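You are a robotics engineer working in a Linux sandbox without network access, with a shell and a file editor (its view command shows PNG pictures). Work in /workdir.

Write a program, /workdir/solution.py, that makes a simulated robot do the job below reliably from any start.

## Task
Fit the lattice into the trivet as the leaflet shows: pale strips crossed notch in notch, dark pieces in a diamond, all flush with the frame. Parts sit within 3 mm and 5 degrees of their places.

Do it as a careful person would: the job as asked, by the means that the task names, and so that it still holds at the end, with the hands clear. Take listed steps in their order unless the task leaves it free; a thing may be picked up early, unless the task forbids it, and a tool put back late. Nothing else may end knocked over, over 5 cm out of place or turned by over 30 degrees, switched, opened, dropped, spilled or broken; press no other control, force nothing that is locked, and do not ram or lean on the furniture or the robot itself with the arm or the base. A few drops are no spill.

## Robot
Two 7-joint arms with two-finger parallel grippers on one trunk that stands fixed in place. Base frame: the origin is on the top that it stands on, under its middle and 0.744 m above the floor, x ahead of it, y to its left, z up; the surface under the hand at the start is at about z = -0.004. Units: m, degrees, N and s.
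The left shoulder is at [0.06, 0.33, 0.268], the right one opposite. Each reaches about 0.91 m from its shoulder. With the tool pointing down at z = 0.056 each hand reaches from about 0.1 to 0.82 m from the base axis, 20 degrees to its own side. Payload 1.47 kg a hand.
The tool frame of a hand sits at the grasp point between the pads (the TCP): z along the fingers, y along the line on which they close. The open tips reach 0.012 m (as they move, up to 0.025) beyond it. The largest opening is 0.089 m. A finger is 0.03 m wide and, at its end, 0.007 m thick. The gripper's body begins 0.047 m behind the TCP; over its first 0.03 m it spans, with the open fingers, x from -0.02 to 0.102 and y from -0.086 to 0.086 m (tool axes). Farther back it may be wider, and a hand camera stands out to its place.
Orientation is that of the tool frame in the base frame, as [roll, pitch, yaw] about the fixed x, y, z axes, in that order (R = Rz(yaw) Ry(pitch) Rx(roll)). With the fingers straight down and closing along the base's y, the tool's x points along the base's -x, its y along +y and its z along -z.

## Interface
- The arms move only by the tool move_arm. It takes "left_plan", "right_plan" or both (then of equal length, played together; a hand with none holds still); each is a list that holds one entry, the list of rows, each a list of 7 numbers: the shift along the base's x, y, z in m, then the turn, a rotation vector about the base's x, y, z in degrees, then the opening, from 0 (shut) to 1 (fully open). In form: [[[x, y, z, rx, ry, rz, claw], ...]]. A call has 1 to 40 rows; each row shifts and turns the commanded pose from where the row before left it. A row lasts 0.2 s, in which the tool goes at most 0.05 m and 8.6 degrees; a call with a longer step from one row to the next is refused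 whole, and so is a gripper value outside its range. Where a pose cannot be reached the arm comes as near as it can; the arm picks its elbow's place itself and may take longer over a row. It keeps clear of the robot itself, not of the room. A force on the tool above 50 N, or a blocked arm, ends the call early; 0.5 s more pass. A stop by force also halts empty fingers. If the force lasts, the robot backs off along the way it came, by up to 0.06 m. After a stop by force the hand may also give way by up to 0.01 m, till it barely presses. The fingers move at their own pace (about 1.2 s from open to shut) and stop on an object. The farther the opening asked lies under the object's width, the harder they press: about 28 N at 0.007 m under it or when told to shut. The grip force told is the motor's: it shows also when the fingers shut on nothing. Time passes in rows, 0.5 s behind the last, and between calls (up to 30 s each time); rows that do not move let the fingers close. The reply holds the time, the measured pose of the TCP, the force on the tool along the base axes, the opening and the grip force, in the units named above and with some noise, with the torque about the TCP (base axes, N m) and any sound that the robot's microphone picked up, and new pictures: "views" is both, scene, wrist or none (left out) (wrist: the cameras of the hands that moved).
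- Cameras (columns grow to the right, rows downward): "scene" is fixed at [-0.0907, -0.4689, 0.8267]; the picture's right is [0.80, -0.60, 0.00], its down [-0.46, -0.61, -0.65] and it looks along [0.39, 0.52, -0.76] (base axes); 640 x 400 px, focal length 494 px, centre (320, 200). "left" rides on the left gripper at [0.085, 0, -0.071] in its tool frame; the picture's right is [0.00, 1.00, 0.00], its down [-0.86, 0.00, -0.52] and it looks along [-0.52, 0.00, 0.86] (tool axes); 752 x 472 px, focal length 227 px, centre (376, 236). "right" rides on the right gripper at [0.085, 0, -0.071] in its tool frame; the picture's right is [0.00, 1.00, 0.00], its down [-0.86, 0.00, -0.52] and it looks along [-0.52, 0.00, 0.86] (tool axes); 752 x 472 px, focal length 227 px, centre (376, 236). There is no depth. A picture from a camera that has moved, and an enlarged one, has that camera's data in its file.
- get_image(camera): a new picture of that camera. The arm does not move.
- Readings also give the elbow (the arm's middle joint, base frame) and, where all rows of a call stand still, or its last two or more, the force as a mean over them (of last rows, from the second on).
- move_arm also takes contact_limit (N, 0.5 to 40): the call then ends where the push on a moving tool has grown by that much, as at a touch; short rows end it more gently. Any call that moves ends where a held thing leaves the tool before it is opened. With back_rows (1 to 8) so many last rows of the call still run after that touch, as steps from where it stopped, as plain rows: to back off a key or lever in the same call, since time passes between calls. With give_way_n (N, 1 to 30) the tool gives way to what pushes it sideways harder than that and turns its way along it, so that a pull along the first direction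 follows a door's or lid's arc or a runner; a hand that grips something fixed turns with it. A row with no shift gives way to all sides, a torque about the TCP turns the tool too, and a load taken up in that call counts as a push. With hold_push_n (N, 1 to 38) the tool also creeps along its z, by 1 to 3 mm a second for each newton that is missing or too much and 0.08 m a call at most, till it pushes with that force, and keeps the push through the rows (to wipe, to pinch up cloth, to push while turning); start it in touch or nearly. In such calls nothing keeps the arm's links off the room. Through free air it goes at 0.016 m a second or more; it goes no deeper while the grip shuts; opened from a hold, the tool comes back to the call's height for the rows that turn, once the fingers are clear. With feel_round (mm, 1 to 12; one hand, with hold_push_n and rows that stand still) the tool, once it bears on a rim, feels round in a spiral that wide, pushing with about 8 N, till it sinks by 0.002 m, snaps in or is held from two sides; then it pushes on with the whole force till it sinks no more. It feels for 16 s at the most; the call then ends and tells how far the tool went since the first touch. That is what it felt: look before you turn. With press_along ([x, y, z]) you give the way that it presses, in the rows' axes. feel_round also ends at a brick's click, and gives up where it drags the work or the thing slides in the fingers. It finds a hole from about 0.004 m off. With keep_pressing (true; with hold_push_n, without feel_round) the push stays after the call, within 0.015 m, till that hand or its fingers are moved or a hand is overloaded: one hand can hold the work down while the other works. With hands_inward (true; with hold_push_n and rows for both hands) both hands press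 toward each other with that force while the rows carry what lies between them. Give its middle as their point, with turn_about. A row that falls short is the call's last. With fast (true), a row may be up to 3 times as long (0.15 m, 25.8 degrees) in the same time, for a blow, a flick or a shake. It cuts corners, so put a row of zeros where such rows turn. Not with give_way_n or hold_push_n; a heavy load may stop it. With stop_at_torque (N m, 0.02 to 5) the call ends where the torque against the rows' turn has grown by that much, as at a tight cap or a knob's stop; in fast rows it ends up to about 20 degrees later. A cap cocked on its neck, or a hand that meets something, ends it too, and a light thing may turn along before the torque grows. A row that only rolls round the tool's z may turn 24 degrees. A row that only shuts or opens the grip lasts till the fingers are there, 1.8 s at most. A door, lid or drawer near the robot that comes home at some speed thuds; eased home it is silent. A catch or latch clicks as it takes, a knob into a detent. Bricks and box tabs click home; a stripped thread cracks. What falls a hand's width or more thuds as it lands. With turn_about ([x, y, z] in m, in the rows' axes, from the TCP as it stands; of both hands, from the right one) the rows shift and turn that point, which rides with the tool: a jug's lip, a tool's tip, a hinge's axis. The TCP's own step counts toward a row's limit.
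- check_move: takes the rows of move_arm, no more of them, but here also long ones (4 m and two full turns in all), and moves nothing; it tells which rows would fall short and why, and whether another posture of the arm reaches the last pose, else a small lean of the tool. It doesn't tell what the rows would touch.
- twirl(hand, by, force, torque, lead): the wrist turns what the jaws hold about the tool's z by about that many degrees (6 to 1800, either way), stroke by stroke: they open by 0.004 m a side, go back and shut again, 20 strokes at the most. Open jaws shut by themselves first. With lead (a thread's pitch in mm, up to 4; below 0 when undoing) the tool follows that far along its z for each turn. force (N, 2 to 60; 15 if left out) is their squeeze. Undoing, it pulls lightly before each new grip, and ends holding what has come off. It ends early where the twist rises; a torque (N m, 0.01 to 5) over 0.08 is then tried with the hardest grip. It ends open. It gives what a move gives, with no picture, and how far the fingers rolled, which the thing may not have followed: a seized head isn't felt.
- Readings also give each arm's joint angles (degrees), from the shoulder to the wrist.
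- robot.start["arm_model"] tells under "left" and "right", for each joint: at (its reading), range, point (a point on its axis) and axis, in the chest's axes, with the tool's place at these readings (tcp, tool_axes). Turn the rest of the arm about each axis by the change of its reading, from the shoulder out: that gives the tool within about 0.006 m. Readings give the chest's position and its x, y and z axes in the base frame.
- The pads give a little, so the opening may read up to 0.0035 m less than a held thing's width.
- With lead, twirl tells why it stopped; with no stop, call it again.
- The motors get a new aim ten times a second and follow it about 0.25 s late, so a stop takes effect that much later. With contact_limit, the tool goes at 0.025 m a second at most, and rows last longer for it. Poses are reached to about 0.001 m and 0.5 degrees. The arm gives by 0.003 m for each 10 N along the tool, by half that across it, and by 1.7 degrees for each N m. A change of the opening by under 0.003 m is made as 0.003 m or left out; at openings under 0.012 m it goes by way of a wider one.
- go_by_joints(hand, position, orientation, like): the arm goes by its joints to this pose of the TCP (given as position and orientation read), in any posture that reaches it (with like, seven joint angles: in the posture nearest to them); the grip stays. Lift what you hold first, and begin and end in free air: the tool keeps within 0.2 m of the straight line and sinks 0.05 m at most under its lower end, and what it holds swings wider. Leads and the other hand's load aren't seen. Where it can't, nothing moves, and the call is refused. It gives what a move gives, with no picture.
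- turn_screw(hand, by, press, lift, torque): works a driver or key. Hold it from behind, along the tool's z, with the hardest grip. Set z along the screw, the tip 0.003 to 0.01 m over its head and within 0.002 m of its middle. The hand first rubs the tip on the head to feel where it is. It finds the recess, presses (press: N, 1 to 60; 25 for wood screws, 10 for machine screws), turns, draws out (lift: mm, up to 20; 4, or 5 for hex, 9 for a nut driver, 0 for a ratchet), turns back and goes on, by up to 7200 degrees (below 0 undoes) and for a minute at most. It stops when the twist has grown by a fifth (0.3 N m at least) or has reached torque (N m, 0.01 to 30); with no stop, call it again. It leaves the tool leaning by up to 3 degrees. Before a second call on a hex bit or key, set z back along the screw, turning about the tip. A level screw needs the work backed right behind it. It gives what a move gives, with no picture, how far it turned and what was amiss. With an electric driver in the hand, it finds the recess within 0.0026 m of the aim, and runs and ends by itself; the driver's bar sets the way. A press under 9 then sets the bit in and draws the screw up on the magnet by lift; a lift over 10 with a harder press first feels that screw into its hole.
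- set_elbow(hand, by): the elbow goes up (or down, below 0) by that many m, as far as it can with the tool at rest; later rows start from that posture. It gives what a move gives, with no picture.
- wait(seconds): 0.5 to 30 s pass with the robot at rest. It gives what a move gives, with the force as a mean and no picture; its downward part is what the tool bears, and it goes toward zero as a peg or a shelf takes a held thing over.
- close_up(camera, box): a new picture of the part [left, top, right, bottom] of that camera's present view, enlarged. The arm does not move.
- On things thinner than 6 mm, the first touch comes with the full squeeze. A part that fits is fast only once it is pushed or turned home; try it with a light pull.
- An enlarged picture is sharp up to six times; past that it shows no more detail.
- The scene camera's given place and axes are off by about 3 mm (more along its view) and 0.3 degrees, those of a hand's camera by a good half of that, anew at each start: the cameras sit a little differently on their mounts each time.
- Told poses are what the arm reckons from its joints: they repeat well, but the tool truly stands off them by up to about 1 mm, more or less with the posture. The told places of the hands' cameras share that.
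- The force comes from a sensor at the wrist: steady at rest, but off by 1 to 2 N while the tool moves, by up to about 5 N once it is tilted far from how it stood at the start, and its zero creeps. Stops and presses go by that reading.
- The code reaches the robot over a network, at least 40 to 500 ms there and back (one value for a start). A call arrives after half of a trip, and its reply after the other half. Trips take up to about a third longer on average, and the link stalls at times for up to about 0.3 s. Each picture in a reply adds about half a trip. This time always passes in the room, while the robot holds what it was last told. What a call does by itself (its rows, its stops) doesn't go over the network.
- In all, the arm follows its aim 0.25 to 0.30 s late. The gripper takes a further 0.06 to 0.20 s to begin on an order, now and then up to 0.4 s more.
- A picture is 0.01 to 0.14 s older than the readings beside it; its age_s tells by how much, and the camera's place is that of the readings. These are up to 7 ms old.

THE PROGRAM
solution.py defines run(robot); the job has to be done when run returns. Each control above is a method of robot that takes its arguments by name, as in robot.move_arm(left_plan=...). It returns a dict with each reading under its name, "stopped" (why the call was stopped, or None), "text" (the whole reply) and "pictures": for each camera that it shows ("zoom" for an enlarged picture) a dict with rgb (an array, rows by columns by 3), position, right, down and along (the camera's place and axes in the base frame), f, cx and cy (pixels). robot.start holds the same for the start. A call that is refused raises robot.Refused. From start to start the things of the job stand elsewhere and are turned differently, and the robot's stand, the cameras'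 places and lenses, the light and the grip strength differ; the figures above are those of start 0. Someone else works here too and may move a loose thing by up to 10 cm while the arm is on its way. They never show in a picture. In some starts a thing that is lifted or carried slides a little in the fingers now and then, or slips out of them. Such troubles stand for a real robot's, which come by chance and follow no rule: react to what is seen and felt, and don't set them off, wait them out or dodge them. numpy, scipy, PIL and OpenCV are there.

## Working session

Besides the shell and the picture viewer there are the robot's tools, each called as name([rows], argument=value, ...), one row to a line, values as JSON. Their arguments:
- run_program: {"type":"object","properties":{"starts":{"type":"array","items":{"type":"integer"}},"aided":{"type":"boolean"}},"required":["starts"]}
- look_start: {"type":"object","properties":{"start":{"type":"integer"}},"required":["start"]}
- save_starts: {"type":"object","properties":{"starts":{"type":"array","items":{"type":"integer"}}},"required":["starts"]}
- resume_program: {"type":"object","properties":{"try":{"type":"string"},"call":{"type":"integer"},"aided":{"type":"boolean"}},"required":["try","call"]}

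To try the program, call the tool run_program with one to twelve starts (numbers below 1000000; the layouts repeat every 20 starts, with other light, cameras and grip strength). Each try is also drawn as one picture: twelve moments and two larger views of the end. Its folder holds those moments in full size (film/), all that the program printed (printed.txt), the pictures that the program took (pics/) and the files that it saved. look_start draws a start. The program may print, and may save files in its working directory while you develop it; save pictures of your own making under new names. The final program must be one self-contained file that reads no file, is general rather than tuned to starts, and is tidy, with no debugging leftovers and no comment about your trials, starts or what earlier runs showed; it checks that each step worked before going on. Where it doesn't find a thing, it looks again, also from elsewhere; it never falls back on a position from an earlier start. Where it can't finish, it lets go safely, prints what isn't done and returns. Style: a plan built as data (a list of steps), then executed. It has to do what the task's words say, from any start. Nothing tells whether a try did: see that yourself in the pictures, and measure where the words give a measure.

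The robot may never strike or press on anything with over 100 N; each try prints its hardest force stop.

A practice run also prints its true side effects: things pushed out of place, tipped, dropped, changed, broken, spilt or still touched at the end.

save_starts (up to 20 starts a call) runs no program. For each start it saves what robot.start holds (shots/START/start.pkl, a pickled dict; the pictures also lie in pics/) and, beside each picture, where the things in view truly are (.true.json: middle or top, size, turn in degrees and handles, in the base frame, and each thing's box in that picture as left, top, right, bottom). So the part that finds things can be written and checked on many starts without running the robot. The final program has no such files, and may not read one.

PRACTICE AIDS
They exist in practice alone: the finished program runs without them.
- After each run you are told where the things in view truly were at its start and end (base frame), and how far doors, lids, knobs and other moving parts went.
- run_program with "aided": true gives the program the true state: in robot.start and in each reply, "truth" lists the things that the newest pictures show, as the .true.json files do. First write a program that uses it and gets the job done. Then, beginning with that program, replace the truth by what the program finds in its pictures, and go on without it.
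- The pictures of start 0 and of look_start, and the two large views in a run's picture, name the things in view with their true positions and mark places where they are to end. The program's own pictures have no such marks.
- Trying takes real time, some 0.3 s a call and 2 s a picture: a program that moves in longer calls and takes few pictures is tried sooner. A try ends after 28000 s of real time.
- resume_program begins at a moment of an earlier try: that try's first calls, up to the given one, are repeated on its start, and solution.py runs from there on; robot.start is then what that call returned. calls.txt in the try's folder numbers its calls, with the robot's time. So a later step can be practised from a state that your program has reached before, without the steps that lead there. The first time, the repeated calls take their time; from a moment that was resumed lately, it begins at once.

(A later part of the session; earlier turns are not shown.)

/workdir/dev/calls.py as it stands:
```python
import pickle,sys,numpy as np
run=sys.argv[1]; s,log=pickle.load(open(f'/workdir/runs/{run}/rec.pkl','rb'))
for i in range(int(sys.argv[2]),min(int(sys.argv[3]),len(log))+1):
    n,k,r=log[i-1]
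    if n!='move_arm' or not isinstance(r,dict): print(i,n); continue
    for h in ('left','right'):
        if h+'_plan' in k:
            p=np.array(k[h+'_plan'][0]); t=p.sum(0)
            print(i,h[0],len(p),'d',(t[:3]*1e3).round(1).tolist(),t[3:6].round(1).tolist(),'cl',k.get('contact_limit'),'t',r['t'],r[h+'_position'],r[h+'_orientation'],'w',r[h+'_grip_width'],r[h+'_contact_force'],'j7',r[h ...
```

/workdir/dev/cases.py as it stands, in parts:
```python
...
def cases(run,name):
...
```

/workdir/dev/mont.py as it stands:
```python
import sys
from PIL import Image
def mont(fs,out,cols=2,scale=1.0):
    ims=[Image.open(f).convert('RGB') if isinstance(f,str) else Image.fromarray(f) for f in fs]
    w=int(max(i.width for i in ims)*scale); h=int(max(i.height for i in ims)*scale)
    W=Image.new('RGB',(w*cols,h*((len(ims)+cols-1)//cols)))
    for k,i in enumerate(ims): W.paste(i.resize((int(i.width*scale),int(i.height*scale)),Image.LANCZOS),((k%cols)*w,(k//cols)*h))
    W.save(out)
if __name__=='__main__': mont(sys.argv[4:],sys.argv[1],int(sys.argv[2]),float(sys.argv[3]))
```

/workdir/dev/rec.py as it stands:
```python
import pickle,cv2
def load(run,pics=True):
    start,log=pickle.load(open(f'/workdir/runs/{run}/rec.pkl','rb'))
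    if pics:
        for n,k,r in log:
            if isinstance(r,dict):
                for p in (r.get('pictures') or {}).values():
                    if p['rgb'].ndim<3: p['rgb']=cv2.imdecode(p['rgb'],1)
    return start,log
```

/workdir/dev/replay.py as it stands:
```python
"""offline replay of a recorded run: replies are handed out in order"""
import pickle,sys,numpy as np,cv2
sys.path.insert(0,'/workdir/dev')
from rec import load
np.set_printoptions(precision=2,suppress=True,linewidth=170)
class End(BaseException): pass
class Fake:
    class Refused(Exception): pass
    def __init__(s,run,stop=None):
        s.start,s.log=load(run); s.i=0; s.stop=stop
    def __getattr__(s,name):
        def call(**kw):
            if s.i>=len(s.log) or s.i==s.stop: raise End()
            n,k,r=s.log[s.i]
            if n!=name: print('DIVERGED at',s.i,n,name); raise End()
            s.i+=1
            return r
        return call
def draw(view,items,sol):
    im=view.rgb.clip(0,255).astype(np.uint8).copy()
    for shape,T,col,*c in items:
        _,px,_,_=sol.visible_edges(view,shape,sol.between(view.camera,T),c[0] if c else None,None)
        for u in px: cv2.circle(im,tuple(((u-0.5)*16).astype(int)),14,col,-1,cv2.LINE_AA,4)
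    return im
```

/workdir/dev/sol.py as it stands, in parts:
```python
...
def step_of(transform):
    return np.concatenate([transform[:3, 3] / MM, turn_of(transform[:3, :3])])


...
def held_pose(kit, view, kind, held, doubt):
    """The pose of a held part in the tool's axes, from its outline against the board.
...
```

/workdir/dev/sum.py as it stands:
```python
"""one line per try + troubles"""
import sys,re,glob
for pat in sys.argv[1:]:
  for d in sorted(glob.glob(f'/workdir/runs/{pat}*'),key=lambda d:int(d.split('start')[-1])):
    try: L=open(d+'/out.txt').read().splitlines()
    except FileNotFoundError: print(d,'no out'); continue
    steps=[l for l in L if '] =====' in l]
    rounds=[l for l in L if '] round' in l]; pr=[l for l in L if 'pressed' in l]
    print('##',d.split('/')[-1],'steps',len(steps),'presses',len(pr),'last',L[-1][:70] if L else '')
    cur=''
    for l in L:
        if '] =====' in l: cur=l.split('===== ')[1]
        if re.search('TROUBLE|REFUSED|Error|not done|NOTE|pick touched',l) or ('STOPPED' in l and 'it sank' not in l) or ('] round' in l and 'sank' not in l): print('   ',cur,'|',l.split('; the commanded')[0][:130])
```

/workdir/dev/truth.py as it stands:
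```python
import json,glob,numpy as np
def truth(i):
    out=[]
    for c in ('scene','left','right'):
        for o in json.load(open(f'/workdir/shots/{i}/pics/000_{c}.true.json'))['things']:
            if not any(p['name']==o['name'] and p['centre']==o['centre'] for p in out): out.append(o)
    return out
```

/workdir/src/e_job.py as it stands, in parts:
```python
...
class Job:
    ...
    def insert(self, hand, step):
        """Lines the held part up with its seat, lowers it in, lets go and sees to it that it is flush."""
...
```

run_program(starts=[40,41,42,43,44,45,47,48])

```text
start 40: the program ran to its end; ended at 1524 s after 829 calls; force stops 0; side effects: none; picture: runs/030_start40/film.png
truly, at the start (base frame, m): notched strip middle [0.307, 0.185, 0.019], turned 1.0 degrees; notched strip middle [0.305, 0.281, 0.019], turned 1.0 degrees; notched strip middle [0.307, 0.217, 0.019], turned 1.0 degrees; notched strip middle [0.304, 0.313, 0.019], turned 1.0 degrees; notched strip middle [0.306, 0.249, 0.019], turned 1.0 degrees; notched strip middle [0.304, 0.345, 0.019], turned 1.0 degrees; pointed piece middle [0.273, -0.161, 0.019], turned 1.0 degrees; pointed piece middle [0.238, -0.126, 0.017], turned -1.0 degrees; pointed piece middle [0.314, -0.218, 0.017], turned -79.0 degrees; pointed piece middle [0.319, -0.325, 0.017], turned 156.0 degrees; pointed piece middle [0.421, -0.112, 0.017], turned -174.0 degrees; pointed piece middle [0.42, -0.187, 0.017], turned -144.0 degrees; pointed piece middle [0.369, -0.238, 0.019], turned 1.0 degrees; pointed piece middle [0.461, -0.284, 0.017], turned -24.0 degrees; lattice trivet leaflet middle [0.592, 0.001, 0.129], turned -87.0 degrees; lattice frame middle [0.311, 0.02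, 0.019], turned -89.0 degrees
truly, at the end (base frame, m):

start 41: the program ran to its end; ended at 1159 s after 717 calls; force stops 0; side effects: none; picture: runs/030_start41/film.png
truly, at the start (base frame, m): notched strip middle [0.336, 0.171, 0.02], turned -6.0 degrees; notched strip middle [0.346, 0.266, 0.02], turned -6.0 degrees; notched strip middle [0.33, 0.142, 0.018], turned 180.0 degrees; notched strip middle [0.349, 0.297, 0.02], turned -6.0 degrees; notched strip middle [0.342, 0.234, 0.02], turned -6.0 degrees; notched strip middle [0.352, 0.329, 0.02], turned -6.0 degrees; pointed piece middle [0.255, -0.13, 0.018], turned 165.0 degrees; pointed piece middle [0.421, -0.218, 0.018], turned 103.0 degrees; pointed piece middle [0.412, -0.32, 0.018], turned 49.0 degrees; pointed piece middle [0.422, -0.271, 0.018], turned -172.0 degrees; pointed piece middle [0.307, -0.161, 0.018], turned -105.0 degrees; pointed piece middle [0.435, -0.152, 0.018], turned 111.0 degrees; pointed piece middle [0.225, -0.356, 0.018], turned 71.0 degrees; pointed piece middle [0.343, -0.372, 0.018], turned 149.0 degrees; lattice frame middle [0.319, 0.008, 0.02], turned -96.0 degrees; blue jig board middle [0.319, 0.008, 0.009], turned -96.0 degrees
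truly, at the end (base frame, m): notched strip middle [0.319, 0.008, 0.023], turned -96.0 degrees; notched strip middle [0.314, -0.038, 0.023], turned -6.0 degrees; notched strip middle [0.365, 0.003, 0.023], turned 84.0 degrees; notched strip middle [0.319, 0.008, 0.023], turned -6.0 degrees; notched strip middle [0.273, 0.013, 0.023], turned -96.0 degrees; notched strip middle [0.324, 0.055, 0.023], turned -6.0 degrees; pointed piece middle [0.349, 0.075, 0.023], turned -51.0 degrees; pointed piece middle [0.303, 0.08, 0.023], turned 39.0 degrees; pointed piece middle [0.386, -0.022, 0.023], turned -141.0 degrees; pointed piece middle [0.289, -0.059, 0.023], turned -51.0 degrees; pointed piece middle [0.391, 0.024, 0.023], turned -51.0 degrees; pointed piece middle [0.335, -0.064, 0.023], turned 39.0 degrees; pointed piece middle [0.252, 0.039, 0.023], turned 39.0 degrees; pointed piece middle [0.247, -0.008, 0.023], turned 129.0 degrees

start 42: the program ran to its end; ended at 1999 s after 1132 calls; force stops 0; side effects: none; picture: runs/030_start42/film.png
truly, at the start (base frame, m): notched strip middle [0.39, 0.16, 0.017], turned 2.0 degrees; notched strip middle [0.344, 0.253, 0.018], turned 2.0 degrees; notched strip middle [0.27, 0.121, 0.016], turned 4.0 degrees; notched strip middle [0.343, 0.284, 0.018], turned 2.0 degrees; notched strip middle [0.345, 0.221, 0.018], turned 2.0 degrees; notched strip middle [0.342, 0.316, 0.018], turned 2.0 degrees; pointed piece middle [0.388, -0.135, 0.016], turned -179.0 degrees; pointed piece middle [0.452, -0.203, 0.016], turned -12.0 degrees; pointed piece middle [0.494, -0.323, 0.016], turned 162.0 degrees; pointed piece middle [0.347, -0.345, 0.016], turned 171.0 degrees; pointed piece middle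 [0.368, -0.199, 0.016], turned -81.0 degrees; pointed piece middle [0.487, 0.002, 0.016], turned -79.0 degrees; pointed piece middle [0.412, -0.36, 0.016], turned 119.0 degrees; pointed piece middle [0.489, -0.253, 0.016], turned 179.0 degrees; lattice trivet leaflet middle [0.642, 0.007, 0.128], turned -88.0 degrees; lattice frame middle [0.353, -0.003, 0.018], turned -88.0 degrees
truly, at the end (base frame, m): notched strip middle [0.308, -0.005, 0.02], turned -88.0 degrees; notched strip middle [0.356, -0.05, 0.02], turned 2.0 degrees; notched strip middle [0.354, -0.004, 0.02], turned -88.0 degrees; notched strip middle [0.354, -0.004, 0.02], turned 2.0 degrees; notched strip middle [0.4, -0.002, 0.02], turned -88.0 degrees; notched strip middle [0.352, 0.043, 0.02], turned 2.0 degrees; pointed piece middle [0.422, 0.022, 0.02], turned 137.0 degrees; pointed piece middle [0.375, 0.067, 0.02], turned 137.0 degrees; pointed piece middle [0.424, -0.024, 0.02], turned -133.0 degrees; pointed piece middle [0.283, 0.017, 0.02], turned -133.0 degrees; pointed piece middle [0.328, 0.065, 0.02], turned -133.0 degrees; pointed piece middle [0.285, -0.03, 0.02], turned -43.0 degrees; pointed piece middle [0.336, -0.079, 0.025], turned -53.0 degrees; pointed piece middle [0.379, -0.072, 0.02], turned -133.0 degrees

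start 43: the program ran to its end; ended at 1286 s after 783 calls; force stops 0; side effects: none; picture: runs/030_start43/film.png
truly, at the start (base frame, m): notched strip middle [0.356, 0.197, 0.022], turned 6.0 degrees; notched strip middle [0.345, 0.296, 0.022], turned 6.0 degrees; notched strip middle [0.353, 0.23, 0.022], turned 6.0 degrees; notched strip middle [0.342, 0.328, 0.022], turned 6.0 degrees; notched strip middle [0.349, 0.263, 0.022], turned 6.0 degrees; notched strip middle [0.338, 0.361, 0.022], turned 6.0 degrees; pointed piece middle [0.517, -0.154, 0.02], turned 108.0 degrees; pointed piece middle [0.316, -0.144, 0.02], turned 126.0 degrees; pointed piece middle [0.471, -0.338, 0.02], turned 166.0 degrees; pointed piece middle [0.392, -0.293, 0.02], turned 111.0 degrees; pointed piece middle [0.385, -0.118, 0.02], turned -38.0 degrees; pointed piece middle [0.473, -0.146, 0.02], turned 92.0 degrees; pointed piece middle [0.428, -0.199, 0.02], turned -76.0 degrees; pointed piece middle [0.488, -0.232, 0.02], turned -100.0 degrees; lattice frame middle [0.375, 0.029, 0.022], turned -84.0 degrees; blue jig board middle [0.375, 0.029, 0.01], turned -84.0 degrees
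truly, at the end (base frame, m): notched strip middle [0.328, 0.023, 0.025], turned 96.0 degrees; notched strip middle [0.381, -0.02, 0.025], turned 7.0 degrees; notched strip middle [0.424, 0.034, 0.025], turned -84.0 degrees; notched strip middle [0.376, 0.029, 0.025], turned 6.0 degrees; notched strip middle [0.376, 0.029, 0.025], turned -84.0 degrees; notched strip middle [0.37, 0.077, 0.025], turned 6.0 degrees; pointed piece middle [0.301, 0.045, 0.025], turned 51.0 degrees; pointed piece middle [0.344, 0.098, 0.025], turned 51.0 degrees; pointed piece middle [0.408, -0.041, 0.025], turned -129.0 degrees; pointed piece middle [0.306, -0.003, 0.025], turned -39.0 degrees; pointed piece middle [0.445, 0.061, 0.025], turned -38.0 degrees; pointed piece middle [0.392, 0.103, 0.025], turned 141.0 degrees; pointed piece middle [0.36, -0.046, 0.025], turned -38.0 degrees; pointed piece middle [0.451, 0.012, 0.025], turned -129.0 degrees

start 44: the program ran to its end; ended at 1634 s after 1010 calls; force stops 0; side effects: none; picture: runs/030_start44/film.png
truly, at the start (base frame, m): notched strip middle [0.355, 0.236, 0.019], turned 6.0 degrees; notched strip middle [0.344, 0.337, 0.019], turned 6.0 degrees; notched strip middle [0.351, 0.27, 0.019], turned 6.0 degrees; notched strip middle [0.34, 0.371, 0.019], turned 6.0 degrees; notched strip middle [0.348, 0.304, 0.019], turned 6.0 degrees; notched strip middle [0.336, 0.405, 0.019], turned 6.0 degrees; pointed piece middle [0.492, -0.124, 0.01], turned 55.0 degrees; pointed piece middle [0.314, -0.156, 0.015], turned -5.0 degrees; pointed piece middle [0.472, -0.312, 0.017], turned 22.0 degrees; pointed piece middle [0.535, -0.256, 0.017], turned -125.0 degrees; pointed piece middle [0.528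, -0.14, 0.01], turned 38.0 degrees; pointed piece middle [0.455, -0.162, 0.019], turned 6.0 degrees; pointed piece middle [0.384, -0.331, 0.017], turned -70.0 degrees; pointed piece middle [0.444, -0.249, 0.019], turned 7.0 degrees; lattice frame middle [0.374, 0.062, 0.02], turned -84.0 degrees; blue jig board middle [0.374, 0.062, 0.007], turned -84.0 degrees
truly, at the end (base frame, m): notched strip middle [0.325, 0.056, 0.022], turned 96.0 degrees; notched strip middle [0.381, 0.012, 0.022], turned 6.0 degrees; notched strip middle [0.425, 0.067, 0.022], turned -84.0 degrees; notched strip middle [0.375, 0.062, 0.022], turned 6.0 degrees; notched strip middle [0.375, 0.062, 0.022], turned -84.0 degrees; notched strip middle [0.369, 0.111, 0.022], turned 6.0 degrees; pointed piece middle [0.408, -0.01, 0.022], turned -129.0 degrees; pointed piece middle [0.453, 0.045, 0.022], turned 51.0 degrees; pointed piece middle [0.342, 0.134, 0.022], turned 52.0 degrees; pointed piece middle [0.392, 0.139, 0.022], turned -39.0 degrees; pointed piece middle [0.358, -0.016, 0.022], turned -39.0 degrees; pointed piece middle [0.447, 0.095, 0.022], turned -39.0 degrees; pointed piece middle [0.298, 0.078, 0.022], turned 52.0 degrees; pointed piece middle [0.414, -0.131, 0.015], turned 61.0 degrees; lattice frame middle [0.375, 0.062, 0.02], turned -84.0 degrees

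start 45: the program ran to its end; ended at 1678 s after 951 calls; force stops 0; side effects: none; picture: runs/030_start45/film.png
truly, at the start (base frame, m): notched strip middle [0.334, 0.275, 0.015], turned 3.0 degrees; notched strip middle [0.329, 0.374, 0.015], turned 3.0 degrees; notched strip middle [0.366, 0.245, 0.013], turned -177.0 degrees; notched strip middle [0.328, 0.406, 0.015], turned 3.0 degrees; notched strip middle [0.331, 0.341, 0.015], turned 3.0 degrees; notched strip middle [0.326, 0.439, 0.015], turned 3.0 degrees; pointed piece middle [0.307, -0.078, 0.015], turned 3.0 degrees; pointed piece middle [0.309, -0.119, 0.015], turned 3.0 degrees; pointed piece middle [0.31, -0.159, 0.015], turned 3.0 degrees; pointed piece middle [0.303, -0.232, 0.013], turned 144.0 degrees; pointed piece middle [0.403, -0.036, 0.013], turned 167.0 degrees; pointed piece middle [0.32, -0.023, 0.013], turned -178.0 degrees; pointed piece middle [0.324, -0.281, 0.013], turned 9.0 degrees; pointed piece middle [0.472, -0.242, 0.013], turned 66.0 degrees; lattice frame middle [0.342, 0.107, 0.015], turned -87.0 degrees; lattice trivet leaflet middle [0.624, 0.123, 0.124], turned -87.0 degrees
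truly, at the end (base frame, m): notched strip middle [0.293, 0.105, 0.018], turned 93.0 degrees; notched strip middle [0.344, 0.059, 0.018], turned 3.0 degrees; notched strip middle [0.39, 0.109, 0.018], turned 93.0 degrees; notched strip middle [0.342, 0.107, 0.018], turned 3.0 degrees; notched strip middle [0.342, 0.107, 0.018], turned -87.0 degrees; notched strip middle [0.339, 0.155, 0.018], turned 3.0 degrees; pointed piece middle [0.321, 0.034, 0.018], turned -42.0 degrees; pointed piece middle [0.362, 0.18, 0.018], turned 137.0 degrees; pointed piece middle [0.314, 0.178, 0.018], turned 48.0 degrees; pointed piece middle [0.268, 0.128, 0.018], turned -132.0 degrees; pointed piece middle [0.413, 0.134, 0.018], turned -42.0 degrees; pointed piece middle [0.369, 0.036, 0.018], turned -133.0 degrees; pointed piece middle [0.256, -0.179, 0.006], turned -87.0 degrees; pointed piece middle [0.415, 0.087, 0.018], turned 48.0 degrees; lattice frame middle [0.342, 0.107, 0.015], turned -87.0 degrees; veneer press platen middle [0.458, -0.799, 0.184], slid to 0.0 (shut 0.0, open 0.05)
truly, parts that move: veneer press platen slides from 0 (shut) to 50 (open) mm: 0 at the start, 0 to 0 on the way, 0 at the end

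start 47: the program ran to its end; ended at 1067 s after 560 calls; force stops 0; side effects: none; picture: runs/030_start47/film.png
truly, at the start (base frame, m): notched strip middle [0.37, 0.086, 0.019], turned -2.0 degrees; notched strip middle [0.374, 0.185, 0.019], turned -2.0 degrees; notched strip middle [0.371, 0.119, 0.019], turned -2.0 degrees; notched strip middle [0.376, 0.218, 0.019], turned -2.0 degrees; notched strip middle [0.373, 0.152, 0.019], turned -2.0 degrees; notched strip middle [0.377, 0.25, 0.019], turned -2.0 degrees; pointed piece middle [0.364, -0.235, 0.017], turned -130.0 degrees; pointed piece middle [0.31, -0.304, 0.019], turned -2.0 degrees; pointed piece middle [0.448, -0.319, 0.017], turned -17.0 degrees; pointed piece middle [0.476, -0.385, 0.017], turned 140.0 degrees; pointed piece middle [0.465, -0.235, 0.017], turned 137.0 degrees; pointed piece middle [0.281, -0.228, 0.017], turned 93.0 degrees; pointed piece middle [0.297, -0.428, 0.017], turned -5.0 degrees; pointed piece middle [0.364, -0.342, 0.017], turned -31.0 degrees; lattice trivet leaflet middle [0.648, -0.099, 0.128], turned -93.0 degrees; lattice frame middle [0.363, -0.082, 0.019], turned -92.0 degrees
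truly, at the end (base frame, m): notched strip middle [0.378, 0.297, 0.01], turned -2.0 degrees; notched strip middle [0.374, 0.185, 0.019], turned -2.0 degrees; notched strip middle [0.411, -0.084, 0.022], turned -92.0 degrees; notched strip middle [0.376, 0.218, 0.019], turned -2.0 degrees; notched strip middle [0.363, -0.082, 0.022], turned -92.0 degrees; notched strip middle [0.377, 0.25, 0.019], turned -2.0 degrees; pointed piece middle [0.364, -0.235, 0.017], turned -130.0 degrees; pointed piece middle [0.31, -0.304, 0.019], turned -2.0 degrees; pointed piece middle [0.448, -0.319, 0.017], turned -17.0 degrees; pointed piece middle [0.476, -0.385, 0.017], turned 140.0 degrees; pointed piece middle [0.465, -0.235, 0.017], turned 137.0 degrees; pointed piece middle [0.281, -0.228, 0.017], turned 93.0 degrees; pointed piece middle [0.297, -0.428, 0.017], turned -5.0 degrees; pointed piece middle [0.364, -0.342, 0.017], turned -31.0 degrees; lattice frame middle [0.363, -0.082, 0.019], turned -92.0 degrees; blue jig board middle [0.363, -0.082, 0.007], turned -92.0 degrees

start 48: the program ran to its end; ended at 1159 s after 686 calls; force stops 0; side effects: none; picture: runs/030_start48/film.png
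truly, at the start (base frame, m): notched strip middle [0.466, 0.1, 0.021], turned -175.0 degrees; notched strip middle [0.406, 0.235, 0.023], turned -7.0 degrees; notched strip middle [0.398, 0.169, 0.023], turned -7.0 degrees; notched strip middle [0.41, 0.267, 0.023], turned -7.0 degrees; notched strip middle [0.402, 0.202, 0.023], turned -7.0 degrees; notched strip middle [0.414, 0.3, 0.023], turned -7.0 degrees; pointed piece middle [0.287, -0.164, 0.021], turned 147.0 degrees; pointed piece middle [0.303, -0.248, 0.023], turned -7.0 degrees; pointed piece middle [0.358, -0.374, 0.021], turned 143.0 degrees; pointed piece middle [0.29, -0.386, 0.021], turned -28.0 degrees; pointed piece middle [0.469, -0.204, 0.021], turned -50.0 degrees; pointed piece middle [0.401, -0.178, 0.021], turned -146.0 degrees; pointed piece middle [0.468, -0.371, 0.021], turned 2.0 degrees; pointed piece middle [0.41, -0.386, 0.021], turned 103.0 degrees; lattice frame middle [0.374, -0.031, 0.024], turned -97.0 degrees; blue jig board middle [0.374, -0.031, 0.012], turned -97.0 degrees
truly, at the end (base frame, m): notched strip middle [0.374, -0.031, 0.026], turned 83.0 degrees; notched strip middle [0.406, 0.235, 0.023], turned -7.0 degrees; notched strip middle [0.376, 0.35, 0.015], turned -6.0 degrees; notched strip middle [0.41, 0.267, 0.023], turned -7.0 degrees; notched strip middle [0.422, -0.037, 0.026], turned -97.0 degrees; notched strip middle [0.414, 0.3, 0.023], turned -7.0 degrees; pointed piece middle [0.287, -0.164, 0.021], turned 147.0 degrees; pointed piece middle [0.303, -0.248, 0.023], turned -7.0 degrees; pointed piece middle [0.358, -0.374, 0.021], turned 143.0 degrees; pointed piece middle [0.29, -0.386, 0.021], turned -28.0 degrees; pointed piece middle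 [0.469, -0.204, 0.021], turned -50.0 degrees; pointed piece middle [0.401, -0.178, 0.021], turned -146.0 degrees; pointed piece middle [0.468, -0.371, 0.021], turned 2.0 degrees; pointed piece middle [0.41, -0.386, 0.021], turned 103.0 degrees
```

```bash
cd /workdir; python3 dev/sum.py 030 | grep -v "TROUBLE injected\|brought into the open\|STOPPED.*left the tool\|pick touched -\?[01]\.[0-9]$" | cut -c1-130
```

```text
## 030_start40 steps 14 presses 9 last [827] pressed [-0.3]
    lower strip 3 | [109] NOTE injected slip at row 1 of 14
    upper strip 1 | [170] NOTE injected slip at row 7 of 11
    upper strip 1 | [209] NOTE fallen strip [ 6. 37.  2.] [ 91.  -0. 177.] 2.2
    upper strip 1 | [209] NOTE fetch [ -65.    0.   19.    0. -180.   -0.] 0.029091331703837174 42.3
    left piece 4 | [410] NOTE injected slip at row 5 of 11
    left piece 4 | [443] TROUBLE the part is no longer where it was
    left piece 4 | [481] NOTE fallen piece [-35. -73.  -1.] [  75.  -26. -149.] 1.84
    left piece 4 | [481] NOTE fetch [  20.    0.   29. -180.    0.   -0.] 0.029873642261820633 42.5
    left piece 4 | [523] TROUBLE the part is no longer where it was
    right piece 2 | [600] NOTE injected slip at row 1 of 3
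    right piece 2 | [634] TROUBLE the part is no longer where it was
    right piece 4 | [715] NOTE injected slip at row 6 of 19
    right piece 4 | [754] NOTE fallen piece [ 22. -89.   3.] [  91.   -1. -142.] 1.84
    right piece 4 | [754] NOTE fetch [  -0.    0.   22. -180.    0.    0.] 0.029099913118583655 47.2
## 030_start41 steps 14 presses 14 last [715] pressed [-0.4]
    upper strip 2 | [155] NOTE injected slip at row 2 of 11
    upper strip 3 | [218] NOTE injected slip at row 6 of 10
    upper strip 3 | [261] TROUBLE the part slipped out of the fingers
    upper strip 3 | [356] TROUBLE the part is not flush in its seat
    upper strip 3 | [395] NOTE fallen strip [-2. 46.  4.] [-180.   -4.  180.] 1.29
    left piece 4 | [492] NOTE injected slip at row 5 of 15
    right piece 1 | [551] NOTE injected slip at row 13 of 24
    right piece 3 | [631] NOTE injected slip at row 11 of 18
## 030_start42 steps 14 presses 11 last [1130] pressed [-0.2]
    lower strip 1 | [65] NOTE injected slip at row 0 of 14
    upper strip 3 | [233] NOTE injected slip at row 6 of 10
    upper strip 3 | [268] pick touched 9.2
    upper strip 3 | [268] TROUBLE the fingers met something on the way down
    upper strip 3 | [302] pick touched 9.0
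    upper strip 3 | [302] TROUBLE the fingers met something on the way down
    upper strip 3 | [336] pick touched 7.8
    upper strip 3 | [336] TROUBLE the fingers met something on the way down
    upper strip 3 | [366] NOTE fetch [  0.  -0.  28. 180.  -0.   0.] 0.015816792572294975 66.9
    upper strip 3 | [368] TROUBLE the part is no longer where it was
    upper strip 3 | [398] NOTE fetch [  0.   0.  28. 180.  -0.   0.] 0.0158178262691577 75.7
    upper strip 3 | [400] TROUBLE the part is no longer where it was
    upper strip 3 | [430] NOTE fetch [  0.   0.  28. 180.  -0.  -0.] 0.01581862226912905 72.1
    upper strip 3 | [432] TROUBLE the part is no longer where it was
    upper strip 3 | [466] pick touched 9.2
    upper strip 3 | [466] TROUBLE the fingers met something on the way down
    upper strip 3 | [504] NOTE fallen strip [  1. 115.  -3.] [-179.   -0.   -0.] 1.53
    upper strip 3 | [504] NOTE fetch [  0.  -0.  28. 180.  -0.   0.] 0.01625170451152641 28.6
    left piece 2 | [606] NOTE injected slip at row 1 of 7
    left piece 2 | [645] NOTE fallen piece [53. -2.  3.] [-84.  -5. -97.] 2.42
    left piece 2 | [645] NOTE fetch [  12.    0.   24. -180.    0.   -0.] 0.029120841743250442 43.7
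    left piece 2 | [650] TROUBLE the fingers did not close on the part
    left piece 2 | [688] NOTE fallen piece [46. -3.  3.] [89. -0. 83.] 2.47
    left piece 2 | [688] NOTE fetch [ -19.    0.   19.   -0. -180.   -0.] 0.02868853505357072 45.7
    right piece 2 | [815] NOTE injected slip at row 13 of 16
    right piece 2 | [854] NOTE fallen piece [  8. -70.   3.] [  94.    0. -133.] 2.12
    right piece 2 | [854] NOTE fetch [   0.   -0.   23. -180.    0.   -0.] 0.02897440687719364 49.1
    right piece 3 | [938] NOTE injected slip at row 1 of 8
    right piece 3 | [974] TROUBLE the part is no longer where it was
    right piece 4 | [1048] NOTE fetch [ 12.   0.  20.   0. 180.   0.] 0.02874528356447984 40.6
## 030_start43 steps 14 presses 8 last [781] pressed [0.1]
    lower strip 1 | [65] NOTE injected slip at row 8 of 14
    lower strip 1 | [104] NOTE fallen strip [13. 54. -4.] [-96.  -7. 128.] 1.98
    lower strip 1 | [104] NOTE fetch [  -0.   -0.   20.    0. -180.    0.] 0.030077246153027627 38.0
    upper strip 3 | [283] NOTE injected slip at row 1 of 11
    left piece 2 | [367] NOTE injected slip at row 6 of 10
    left piece 2 | [406] NOTE fallen piece [ 42. -12.  11.] [-180.   -0.  -61.] 1.07
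    left piece 2 | [406] NOTE fetch [   0.    0.   25. -180.    0.   -0.] 0.016185075349016417 18.1
    left piece 4 | [492] NOTE injected slip at row 6 of 10
    left piece 4 | [531] NOTE fallen piece [-58. -66.  -2.] [ 107.   28. -146.] 1.96
    left piece 4 | [531] NOTE fetch [ -20.    0.   30. -180.    0.    0.] 0.03043673565192688 42.5
    right piece 3 | [639] NOTE injected slip at row 3 of 10
    right piece 4 | [703] NOTE fetch [  -0.    0.   22. -127.  127.    0.] 0.06766320108421123 40.1
## 030_start44 steps 14 presses 7 last [1008] Not done: right piece 4 (the part is no longer where it was)
    lower strip 1 | [65] NOTE injected slip at row 7 of 14
    lower strip 1 | [104] NOTE fallen strip [ 9. 67. -2.] [ 93.   8. -60.] 2.09
    lower strip 1 | [104] NOTE fetch [ -0.   0.  19. 180.  -0.  -0.] 0.03038365749528127 38.6
    upper strip 2 | [259] NOTE injected slip at row 2 of 11
    left piece 2 | [365] NOTE injected slip at row 5 of 19
    left piece 2 | [404] NOTE fallen piece [  18. -195.  -19.] [60. -0. 54.] 1.41
    right piece 3 | [562] NOTE injected slip at row 7 of 11
    right piece 3 | [601] NOTE fallen piece [-16.  18.  -4.] [ 88.  31. 159.] 2.41
    right piece 3 | [601] NOTE fallen piece [  19. -195.  -17.] [60. -0. 54.] 1.32
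    right piece 3 | [601] NOTE fetch [ -21.    0.   33.    0. -180.    0.] 0.03028896701570532 45.2
    right piece 3 | [649] NOTE fallen piece [  19. -195.  -16.] [ 120.    0. -126.] 1.36
    right piece 3 | [654] TROUBLE the part is no longer where it was
    right piece 4 | [720] TROUBLE the part is no longer where it was
    right piece 4 | [752] TROUBLE the part is no longer where it was
    right piece 4 | [784] TROUBLE the part is no longer where it was
    right piece 4 | [816] TROUBLE the part is no longer where it was
    right piece 4 | [848] TROUBLE the part is no longer where it was
    right piece 4 | [880] TROUBLE the part is no longer where it was
    right piece 4 | [912] TROUBLE the part is no longer where it was
    right piece 4 | [944] TROUBLE the part is no longer where it was
    right piece 4 | [976] TROUBLE the part is no longer where it was
    right piece 4 | [1008] TROUBLE the part is no longer where it was
## 030_start45 steps 14 presses 7 last [949] Not done: right piece 4 (the right hand did not get where it sho
    lower strip 2 | [87] NOTE injected slip at row 7 of 14
    lower strip 2 | [126] NOTE fallen strip [-8. 75.  3.] [ 91.   0. -45.] 2.06
    lower strip 2 | [126] NOTE fetch [  13.    0.   19. -180.    0.   -0.] 0.02948730874329923 38.9
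    upper strip 1 | [233] NOTE injected slip at row 0 of 12
    left piece 2 | [363] NOTE injected slip at row 16 of 19
    left piece 2 | [402] NOTE fallen piece [32. 68. -4.] [ 75.  25. 145.] 2.08
    left piece 2 | [402] NOTE fetch [-16.   0.  31.  -0. 180.   0.] 0.03027828228402537 44.3
    left piece 2 | [409] TROUBLE the part slipped out of the fingers
    left piece 4 | [488] NOTE injected slip at row 4 of 14
    right piece 4 | [610] NOTE fetch [  0.   0.  22. 127. 127.  -0.] 0.06723649099690343 40.4
    right piece 4 | [661] TROUBLE the right hand did not get where it should
    right piece 4 | [697] TROUBLE the right hand did not get where it should
    right piece 4 | [733] TROUBLE the right hand did not get where it should
    right piece 4 | [769] TROUBLE the right hand did not get where it should
    right piece 4 | [805] TROUBLE the right hand did not get where it should
    right piece 4 | [841] TROUBLE the right hand did not get where it should
    right piece 4 | [877] TROUBLE the right hand did not get where it should
    right piece 4 | [913] TROUBLE the right hand did not get where it should
    right piece 4 | [949] TROUBLE the right hand did not get where it should
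## 030_start47 steps 3 presses 0 last [558] Not done: lower strip 3, upper strip 1, upper strip 2, upper str
    lower strip 1 | [65] NOTE injected slip at row 1 of 14
    lower strip 3 | [153] TROUBLE the strip had to be turned over first
    lower strip 3 | [183] NOTE fetch [ -0.   0.  22. 180.  -0.  -0.] 0.02940910566400056 38.0
    lower strip 3 | [228] NOTE fetch [  -0.    0.   22. -180.    0.    0.] 0.02938896594656358 38.0
    lower strip 3 | [273] NOTE fetch [  0.  -0.  22. 180.  -0.   0.] 0.02939278145961808 38.0
    lower strip 3 | [318] NOTE fetch [  0.   0.  22. 180.  -0.   0.] 0.029389910948273132 38.0
    lower strip 3 | [363] NOTE fetch [ -0.   0.  22. 180.  -0.  -0.] 0.02939278064486483 38.0
    lower strip 3 | [408] NOTE fetch [   0.    0.   22. -180.    0.    0.] 0.02939637671985941 38.0
    lower strip 3 | [453] NOTE fetch [   0.    0.   22. -180.    0.   -0.] 0.029396147621366962 38.0
    lower strip 3 | [498] NOTE fetch [  0.   0.  22. 180.  -0.   0.] 0.02939727488800485 38.0
    lower strip 3 | [543] NOTE fetch [ -0.   0.  22. 180.  -0.  -0.] 0.02939597722480907 38.0
## 030_start48 steps 3 presses 0 last [684] Not done: lower strip 3, upper strip 1, upper strip 2, upper str
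    lower strip 1 | [65] NOTE injected slip at row 4 of 14
    lower strip 1 | [104] NOTE fallen strip [ 77. 140. -14.] [179.   0.  12.] 0.94
    lower strip 1 | [106] TROUBLE the part is no longer where it was
    lower strip 1 | [144] NOTE fallen strip [ 77. 140. -14.] [-179.   -0. -168.] 0.93
    lower strip 1 | [146] TROUBLE the part is no longer where it was
    lower strip 1 | [184] NOTE fallen strip [ 77. 140. -14.] [179.   0.  12.] 0.93
    lower strip 2 | [205] NOTE fetch [  13.   -0.   21.   -0. -180.   -0.] 0.029418229989258665 38.8
    lower strip 3 | [273] NOTE fetch [   0.    0.   22. -180.    0.    0.] 0.0294017789786059 38.0
    lower strip 3 | [319] NOTE fetch [ -0.   0.  22. 180.  -0.  -0.] 0.029395502655741923 38.0
    lower strip 3 | [364] NOTE fetch [  0.   0.  22. 180.  -0.   0.] 0.029400062738655586 38.0
    lower strip 3 | [409] NOTE fetch [ -0.  -0.  22. 180.  -0.   0.] 0.029400270681439578 38.0
    lower strip 3 | [454] NOTE fetch [  0.  -0.  22. 180.  -0.   0.] 0.029396062700653938 38.0
    lower strip 3 | [459] TROUBLE the part is no longer where it was
    lower strip 3 | [489] NOTE fetch [ -53.    0.   23. -180.    0.    0.] 0.02942256472387953 41.3
    lower strip 3 | [534] NOTE fetch [  0.   0.  22. 180.  -0.  -0.] 0.02940008616423724 38.0
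    lower strip 3 | [579] NOTE fetch [  0.   0.  22. 180.  -0.   0.] 0.029409287896695918 38.0
    lower strip 3 | [624] NOTE fetch [   0.    0.   22. -180.    0.   -0.] 0.029411363656573333 38.0
    lower strip 3 | [669] NOTE fetch [   0.    0.   22. -180.    0.   -0.] 0.029396252160286844 38.0
```

```bash
cd /workdir
awk -F'[][]' '$2>=936 && $2<=1050' runs/030_start42/out.txt | cut -c1-150; python3 dev/calls.py 030_start42 1008 1048 | grep -v close_up | cut -c1-170 | tail -22
```

```text
[938] held [ 0.26  0.1   2.34  0.    0.   -0.37] 0.77 0.65 43
[938] NOTE injected slip at row 1 of 8
[939] TROUBLE injected slip
[943] frame [ 0.2  -0.26 -0.21  0.02 -0.01  0.02] 0.77
[955] survey p(120,199,-20|0|1.05)
[968] survey p(18,-201,-17|0|1.05)
[974] sight [ 0.4 -0.1 -0.4 -0.   0.1  0.2] 0.05 cost 20.4
[974] TROUBLE the part is no longer where it was
[978] frame [ 0.38 -0.11 -0.37  0.02 -0.04  0.02] 0.77
[990] survey p(115,295,-20|0|1.05)
[1003] survey p(18,-201,-17|0|1.05)
[1009] sight [ 0.3 -0.3  0.  -0.1  0.1  0.6] 1.05 cost 20.4
[1011] pick touched 0.8
[1012] grip 0.0184 [-0.5 -0.1 -0.2]
[1014] held [0.08 0.01 0.29 0.   0.   0.37] 1.0 0.91 57
[1023] grip 0.0056 [-0.4  1.3 -0.7]
[1028] held [ 0.16  0.32  2.43  0.    0.   -0.04] 0.42 0.11 45
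[1031] frame [-0.2  -0.21  0.17  0.06 -0.01  0.02] 0.74
[1035] lowered True [-4.7  0.8  8.3] 1.4
[1037] proud 10.0
[1040] pressed [13.8]
[1044] pressed [14.4]
[1048] pressed [-0.9]
[1048] ===== right piece 4
[1048] NOTE fetch [ 12.   0.  20.   0. 180.   0.] 0.02874528356447984 40.6
1025 l 3 d [-1.2, 42.4, 42.4] [0.0, 0.0, 0.0] cl None t 1804.9 [0.3181, 0.2743, 0.1374] [134.9, -0.1, 1.8] w 0.0304 [-0.8, -0.4, -0.8] j7 -55.3  
1026 l 20 d [12.2, 145.4, 141.9] [45.9, -32.9, -82.5] cl None t 1809.6 [0.3311, 0.4207, 0.2801] [179.9, 0.2, -89.9] w 0.0136 [-0.5, -0.5, -0.7] j7 -121.9  
1027 r 14 d [41.9, -401.0, -2.6] [-45.1, -2.1, 1.0] cl None t 1813.2 [0.3914, -0.2031, 0.0941] [179.9, -0.2, 2.6] w 0.0056 [-0.7, 0.2, -1.4] j7 6.7  
1029 r 8 d [-54.1, 124.5, 0.1] [0.0, 0.1, -45.1] cl None t 1815.8 [0.3378, -0.0776, 0.0941] [-179.8, -0.1, -42.6] w 0.0056 [-0.5, 0.0, -1.4] j7 67.1  
1030 r 1 d [0.0, -0.0, -16.9] [-0.0, 0.0, 0.0] cl None t 1817.0 [0.3376, -0.0776, 0.0773] [179.8, 0.0, -42.6] w 0.0056 [-0.5, 0.3, -1.2] j7 70.6  
1032 r 1 d [-0.2, -0.1, -6.9] [0.1, -0.0, 0.0] cl None t 1818.3 [0.3378, -0.0776, 0.0704] [179.9, 0.0, -42.6] w 0.0056 [-0.8, 0.4, -1.2] j7 72.2  
1033 r 8 d [-0.0, -0.0, -14.9] [0.0, -0.0, 0.0] cl 5 t 1820.2 [0.338, -0.0779, 0.0628] [179.9, 0.0, -42.6] w 0.0056 [-0.5, 0.0, -1.0] j7 73.2 stopped in row 6 (right hand
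1034 r 26 d [0.0, -0.0, -3.0] [0.0, 0.0, 0.0] cl None t 1826.2 [0.339, -0.0766, 0.061] [-180.0, -0.2, -42.6] w 0.0056 [-1.7, -0.2, 6.0] j7 73.1  
1035 r 3 d [-0.0, -0.0, -4.2] [0.0, 0.0, 0.0] cl 10 t 1827.5 [0.3388, -0.0759, 0.057] [179.9, -0.2, -42.6] w 0.0056 [-4.7, 0.8, 8.3] j7 71.9  
1036 r 1 d [0.0, 0.0, 0.0] [0.0, 0.0, 0.0] cl None t 1829.6 [0.3389, -0.0761, 0.057] [179.8, 0.0, -42.6] w 0.012 [-0.7, 0.2, -1.1] j7 71.6  
1037 r 2 d [0.0, 0.0, 18.6] [0.0, 0.0, 0.0] cl None t 1830.7 [0.3377, -0.0783, 0.0729] [179.9, -0.1, -42.6] w 0.012 [-0.7, 0.3, -1.4] j7 71.4  
1038 r 1 d [-4.4, 3.7, 2.2] [0.0, -0.0, 0.1] cl None t 1832.2 [0.3333, -0.0742, 0.0755] [179.8, -0.1, -42.1] w 0.0 [-0.5, 0.0, -1.4] j7 71.0  
1039 r 17 d [-0.0, 0.0, -33.9] [0.1, -0.0, -0.1] cl 8 t 1834.1 [0.3336, -0.0735, 0.0679] [179.8, -0.1, -42.1] w 0.0 [-0.9, 0.0, -0.7] j7 73.0 stopped in row 6 (right hand
1040 r 1 d [-0.0, 0.0, 8.2] [0.0, 0.0, 0.0] cl None t 1835.0 [0.3334, -0.0743, 0.0762] [179.9, -0.1, -42.1] w 0.0 [-0.7, 0.2, -1.7] j7 71.3  
1041 r 1 d [-0.0, 0.0, -0.0] [0.0, -0.0, -0.1] cl None t 1835.9 [0.3334, -0.0741, 0.0762] [179.8, -0.1, -42.1] w 0.0 [-0.6, 0.2, -1.6] j7 71.3  
1042 r 20 d [-0.0, -0.0, -38.0] [0.1, -0.0, -0.1] cl 16 t 1838.3 [0.3353, -0.071, 0.0685] [179.8, -0.1, -42.1] w 0.0 [-2.4, 0.8, 1.6] j7 74.4 stopped in row 8 (right hand
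1043 r 1 d [-0.0, -0.0, 7.6] [0.0, 0.0, 0.0] cl None t 1839.2 [0.3356, -0.072, 0.0754] [179.9, -0.1, -42.1] w 0.0 [-0.5, 0.5, -1.4] j7 73.1  
1044 r 1 d [-2.3, -2.1, 0.7] [0.2, -0.0, -0.4] cl None t 1840.2 [0.333, -0.0735, 0.0759] [179.8, -0.1, -42.6] w 0.0 [-0.6, -0.1, -1.2] j7 72.5  
1045 r 1 d [0.1, -0.1, 0.0] [0.1, -0.0, 0.0] cl None t 1841.1 [0.3331, -0.0735, 0.076] [179.9, -0.1, -42.6] w 0.0 [-0.3, 0.2, -1.1] j7 72.5  
1046 r 22 d [0.0, -0.1, -44.0] [0.0, -0.0, 0.0] cl 28 t 1845.4 [0.338, -0.0671, 0.0532] [-179.3, -0.2, -42.4] w 0.0 [-0.5, 0.8, 1.8] j7 71.4 stopped in row 18 (right hand
1047 r 1 d [0.0, -0.1, 22.9] [0.0, 0.0, 0.0] cl None t 1846.3 [0.337, -0.0682, 0.0748] [-179.3, -0.1, -42.4] w 0.0 [-1.0, 0.7, -1.4] j7 74.7  
1048 r 1 d [-3.7, -5.9, 1.3] [-0.4, 0.5, -0.1] cl None t 1847.3 [0.3333, -0.0733, 0.0765] [-179.8, -0.3, -42.4] w 0.0 [-0.9, 0.7, -1.4] j7 72.8  
```

```bash
cd /workdir && python3 dev/calls.py 030_start45 652 662 | grep -v close_up | cut -c1-200; grep -B1 -h "no longer" runs/030_start40/out.txt runs/030_start48/out.txt | grep sight | cut -c1-120; grep survey runs/030_start40/out.txt | sed -n '8p;10p;12p;14p;16p;18p' | cut -c1-200; grep survey runs/030_start48/out.txt | sed -n '1p;3p;5p;7p' | cut -c1-200;  grep survey runs/030_start47/out.txt | sed -n '1p;3p;5p' | cut -c1-200
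```

```text
653 r 6 d [-139.8, -6.6, 0.1] [-0.0, -0.0, -0.0] cl None t 1186.9 [0.2903, -0.2827, 0.2353] [179.9, 0.0, 92.9] w 0.014 [0.2, 0.6, 0.7] j7 -34.1  
655 r 7 d [-31.9, 75.1, -132.6] [-0.0, 0.0, -0.1] cl None t 1193.4 [0.2581, -0.2077, 0.1029] [-179.9, 0.0, 92.9] w 0.0269 [0.1, 0.5, 0.5] j7 -19.2  
657 r 1 d [0.0, 0.1, -12.2] [0.0, -0.0, -0.0] cl None t 1194.7 [0.2579, -0.2075, 0.0901] [-179.8, 0.1, 92.5] w 0.0269 [-0.1, 0.2, 0.7] j7 -18.2  
658 r 1 d [0.1, 0.0, -27.6] [0.0, -0.0, 0.0] cl None t 1196.3 [0.2584, -0.2074, 0.0634] [-180.0, 0.0, 92.8] w 0.0269 [0.7, 0.3, 1.0] j7 -7.4  
660 r 1 d [-0.5, 0.3, -14.8] [-0.0, 0.0, -0.1] cl None t 1197.6 [0.2583, -0.2073, 0.0623] [179.9, 0.0, 92.8] w 0.0269 [0.2, 0.2, 0.8] j7 -7.4  
661 r 1 d [-0.5, 0.2, -13.9] [-0.0, 0.1, -0.1] cl None t 1198.6 [0.2583, -0.2073, 0.0623] [179.9, 0.0, 92.8] w 0.0269 [0.3, 0.4, 0.6] j7 -7.4  
662 r 6 d [-0.1, -0.0, 40.0] [0.0, 0.0, 0.0] cl None t 1200.5 [0.2585, -0.2073, 0.1021] [179.9, 0.0, 92.8] w 0.0269 [0.3, 0.1, 0.7] j7 -6.5  
[443] sight [-0.8 -0.6 -0.   0.   0.  -1.6] -0.51 cost 65.1
[523] sight [-0.6 -0.5 -0.   0.  -0.  -1.1] -0.51 cost 65.2
[634] sight [ 0.  0.  0. -0.  0. -0.] -0.95 cost 65.6
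[106] sight [ 0.1 -1.1  0.  -0.  -0.   0.8] -0.51 cost 65.6
[146] sight [ 0.  -1.4 -0.  -0.   0.   0. ] -0.81 cost 65.6
[459] sight [ 1.  -0.2  0.8 -0.1 -0.1 -0.7] 0.06 cost 38.0
[248] survey p(3,-344,-13|1|1.05) p(0,-237,-13|1|1.05) p(105,-208,-13|1|1.05) p(-75,-143,-13|1|1.05) p(55,-258,-13|1|1.02) p(-40,-179,-13|1|0.96) p(108,-133,-13|1|0.93) p(146,-306,-13|1|0.75)
[440] survey p(3,-344,-13|1|1.05) p(0,-238,-13|1|1.05) p(108,-133,-13|1|0.93) p(146,-306,-13|1|0.75)
[472] survey p(3,-344,-13|1|1.05) p(0,-237,-13|1|1.05) p(108,-133,-13|1|0.93) p(146,-306,-13|1|0.75)
[520] survey p(3,-344,-13|1|1.05) p(0,-237,-13|1|1.05) p(108,-133,-13|1|0.93) p(146,-306,-13|1|0.75)
[552] survey p(3,-344,-13|1|1.05) p(0,-237,-13|1|1.05) p(108,-133,-13|1|0.93) p(146,-306,-13|1|0.75)
[630] survey p(3,-344,-13|1|1.05) p(115,-306,-13|1|1.05) p(108,-133,-13|1|0.94) p(108,-81,-13|1|0.83)
[43] survey s(3,233,-13|1|1.05) s(1,201,-13|1|1.01) s(3,299,-13|-1|1.00) s(3,266,-13|-1|1.00) s(3,333,-13|-1|0.93) s(76,139,-13|1|0.75)
[82] survey s(3,233,-13|1|1.03) s(3,299,-13|-1|1.00) s(3,266,-13|-1|1.00) s(3,333,-13|-1|0.95) s(19,159,-6|0|0.98)
[122] survey s(3,234,-13|1|1.03) s(3,299,-13|-1|1.00) s(3,266,-13|-1|1.00) s(3,333,-13|-1|0.92) s(19,159,-6|0|0.99)
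[162] survey s(3,233,-13|1|1.03) s(3,299,-13|-1|1.00) s(3,266,-13|-1|1.00) s(3,333,-13|-1|0.98) s(19,159,-6|0|0.99)
[43] survey s(0,234,-13|1|1.03) s(0,169,-13|1|1.01) s(0,267,-13|-1|1.01) s(0,202,-12|1|1.01) s(0,300,-13|-1|1.01) s(0,333,-13|-1|1.01)
[82] survey s(0,234,-13|1|1.03) s(0,267,-13|-1|1.01) s(0,300,-13|-1|1.00) s(0,202,-13|1|1.01) s(0,333,-13|-1|1.01) s(1,161,-12|-1|0.75)
[169] survey s(-1,388,-20|0|1.05) s(0,267,-13|-1|1.00) s(0,300,-13|-1|1.01) s(0,333,-13|-1|1.01)
```

```bash
cd /workdir && grep survey runs/030_start40/out.txt | sed -n '9p;11p;13p;17p' | cut -c1-200; grep survey runs/030_start48/out.txt | sed -n '4p;6p' | cut -c1-260; python3 - <<'E'
import sys; sys.path.insert(0,'/workdir/dev')
from cases import *
s,log=load('030_start45',False)
for c in (655,657,658,660): r=log[c-1][2]; print(c,r['right_joint angles'],r['right_elbow'])
print(r['text'][:500])
print([(j['range']) for j in s['arm_model']['right']['joints']] if 'joints' in s['arm_model']['right'] else s['arm_model']['right'].keys())
ims=[]
for call,(kit,view,kind,held,doubt) in cases('030_start42','held_pose'):
    if call in (938,1014,1028):
        p=sol.held_pose(kit,view,kind,held,doubt); print(sol.step_of(held).round(1),sol.step_of(p).round(1))
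        ims.append(draw(view,[(kit.solid[kind],view.tool@p,(0,255,0),1),(kit.solid[kind],view.tool@held,(255,0,0),1)],sol))
mont(ims,'/tmp/m.png',3,0.6)
E
```

```text
[427] survey p(-108,80,-13|1|0.83)
[459] survey 
[507] survey p(-4,161,-13|1|1.05) p(-108,80,-13|1|0.88)
[617] survey 
[95] survey p(-42,-362,-13|1|1.05) p(23,-342,-13|1|1.05) p(-45,-223,-13|1|1.05) p(43,-143,-13|1|1.05) p(114,-160,-13|1|1.05) p(76,-347,-13|1|1.03) p(132,-325,-13|1|1.03) p(-71,-142,-13|1|1.00) p(-110,-57,-13|1|0.75)
[135] survey p(-45,-224,-13|1|1.05) p(43,-143,-13|1|1.05) p(23,-343,-13|1|1.05) p(-41,-363,-13|1|1.05) p(114,-160,-13|1|1.05) p(76,-348,-13|1|1.02) p(132,-326,-13|1|1.02) p(-71,-142,-13|1|0.98) p(-110,-55,-13|1|0.75)
655 [-95.3, 65.5, 120.6, 167.9, -55.4, 72.0, -19.2] [0.081, -0.589, 0.4138]
657 [-95.0, 63.8, 117.7, 168.8, -58.0, 69.6, -18.2] [0.0841, -0.5851, 0.4189]
658 [-82.6, 95.2, 101.5, 167.8, -79.9, 97.5, -7.4] [0.1488, -0.614, 0.252]
660 [-82.7, 95.1, 101.2, 167.9, -80.2, 97.4, -7.4] [0.148, -0.6139, 0.2519]
t: 1197.6
left_position: [0.3305, 0.4202, 0.2805]
left_orientation: [179.9, -0.3, -89.9]
left_contact_force: [0.2, 0.5, -1.2]
left_wrist_torque: [-0.1, 0.01, 0.03]
left_grip_width: 0.0143
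left_gripper_force: 0.1
left_joint angles: [4.9, -40.8, -17.7, 141.4, -11.4, 78.4, -96.2]
left_elbow: [-0.0918, 0.3589, 0.5221]
right_position: [0.2583, -0.2073, 0.0623]
right_orientation: [179.9, 0.0, 92.8]
right_contact_force: [0.2, 0.2, 0.8]
right_wrist_torque: [-0.03, 0.01, 0.0]
right_grip_width: 0.0269
rig
dict_keys(['at', 'range', 'point', 'axis', 'slides', 'tcp', 'tool_axes'])
held [ 0.26  0.1   2.34  0.    0.   -0.37] 0.77 0.65 43
[  -6.1    0.    24.4   -0.2   -0.  -180. ] [ -5.8   0.1  26.7   0.2  -0.  179.6]
held [0.08 0.01 0.29 0.   0.   0.37] 1.0 0.91 57
[  27.9    0.    23.     0.7  127.  -127. ] [  28.     0.2   23.3    0.3  126.8 -126.8]
held [ 0.16  0.32  2.43  0.    0.   -0.04] 0.42 0.11 45
[  -6.     0.    24.3   -0.1   -0.  -180. ] [ -5.9   0.3  26.8   0.1  -0.  180. ]
```

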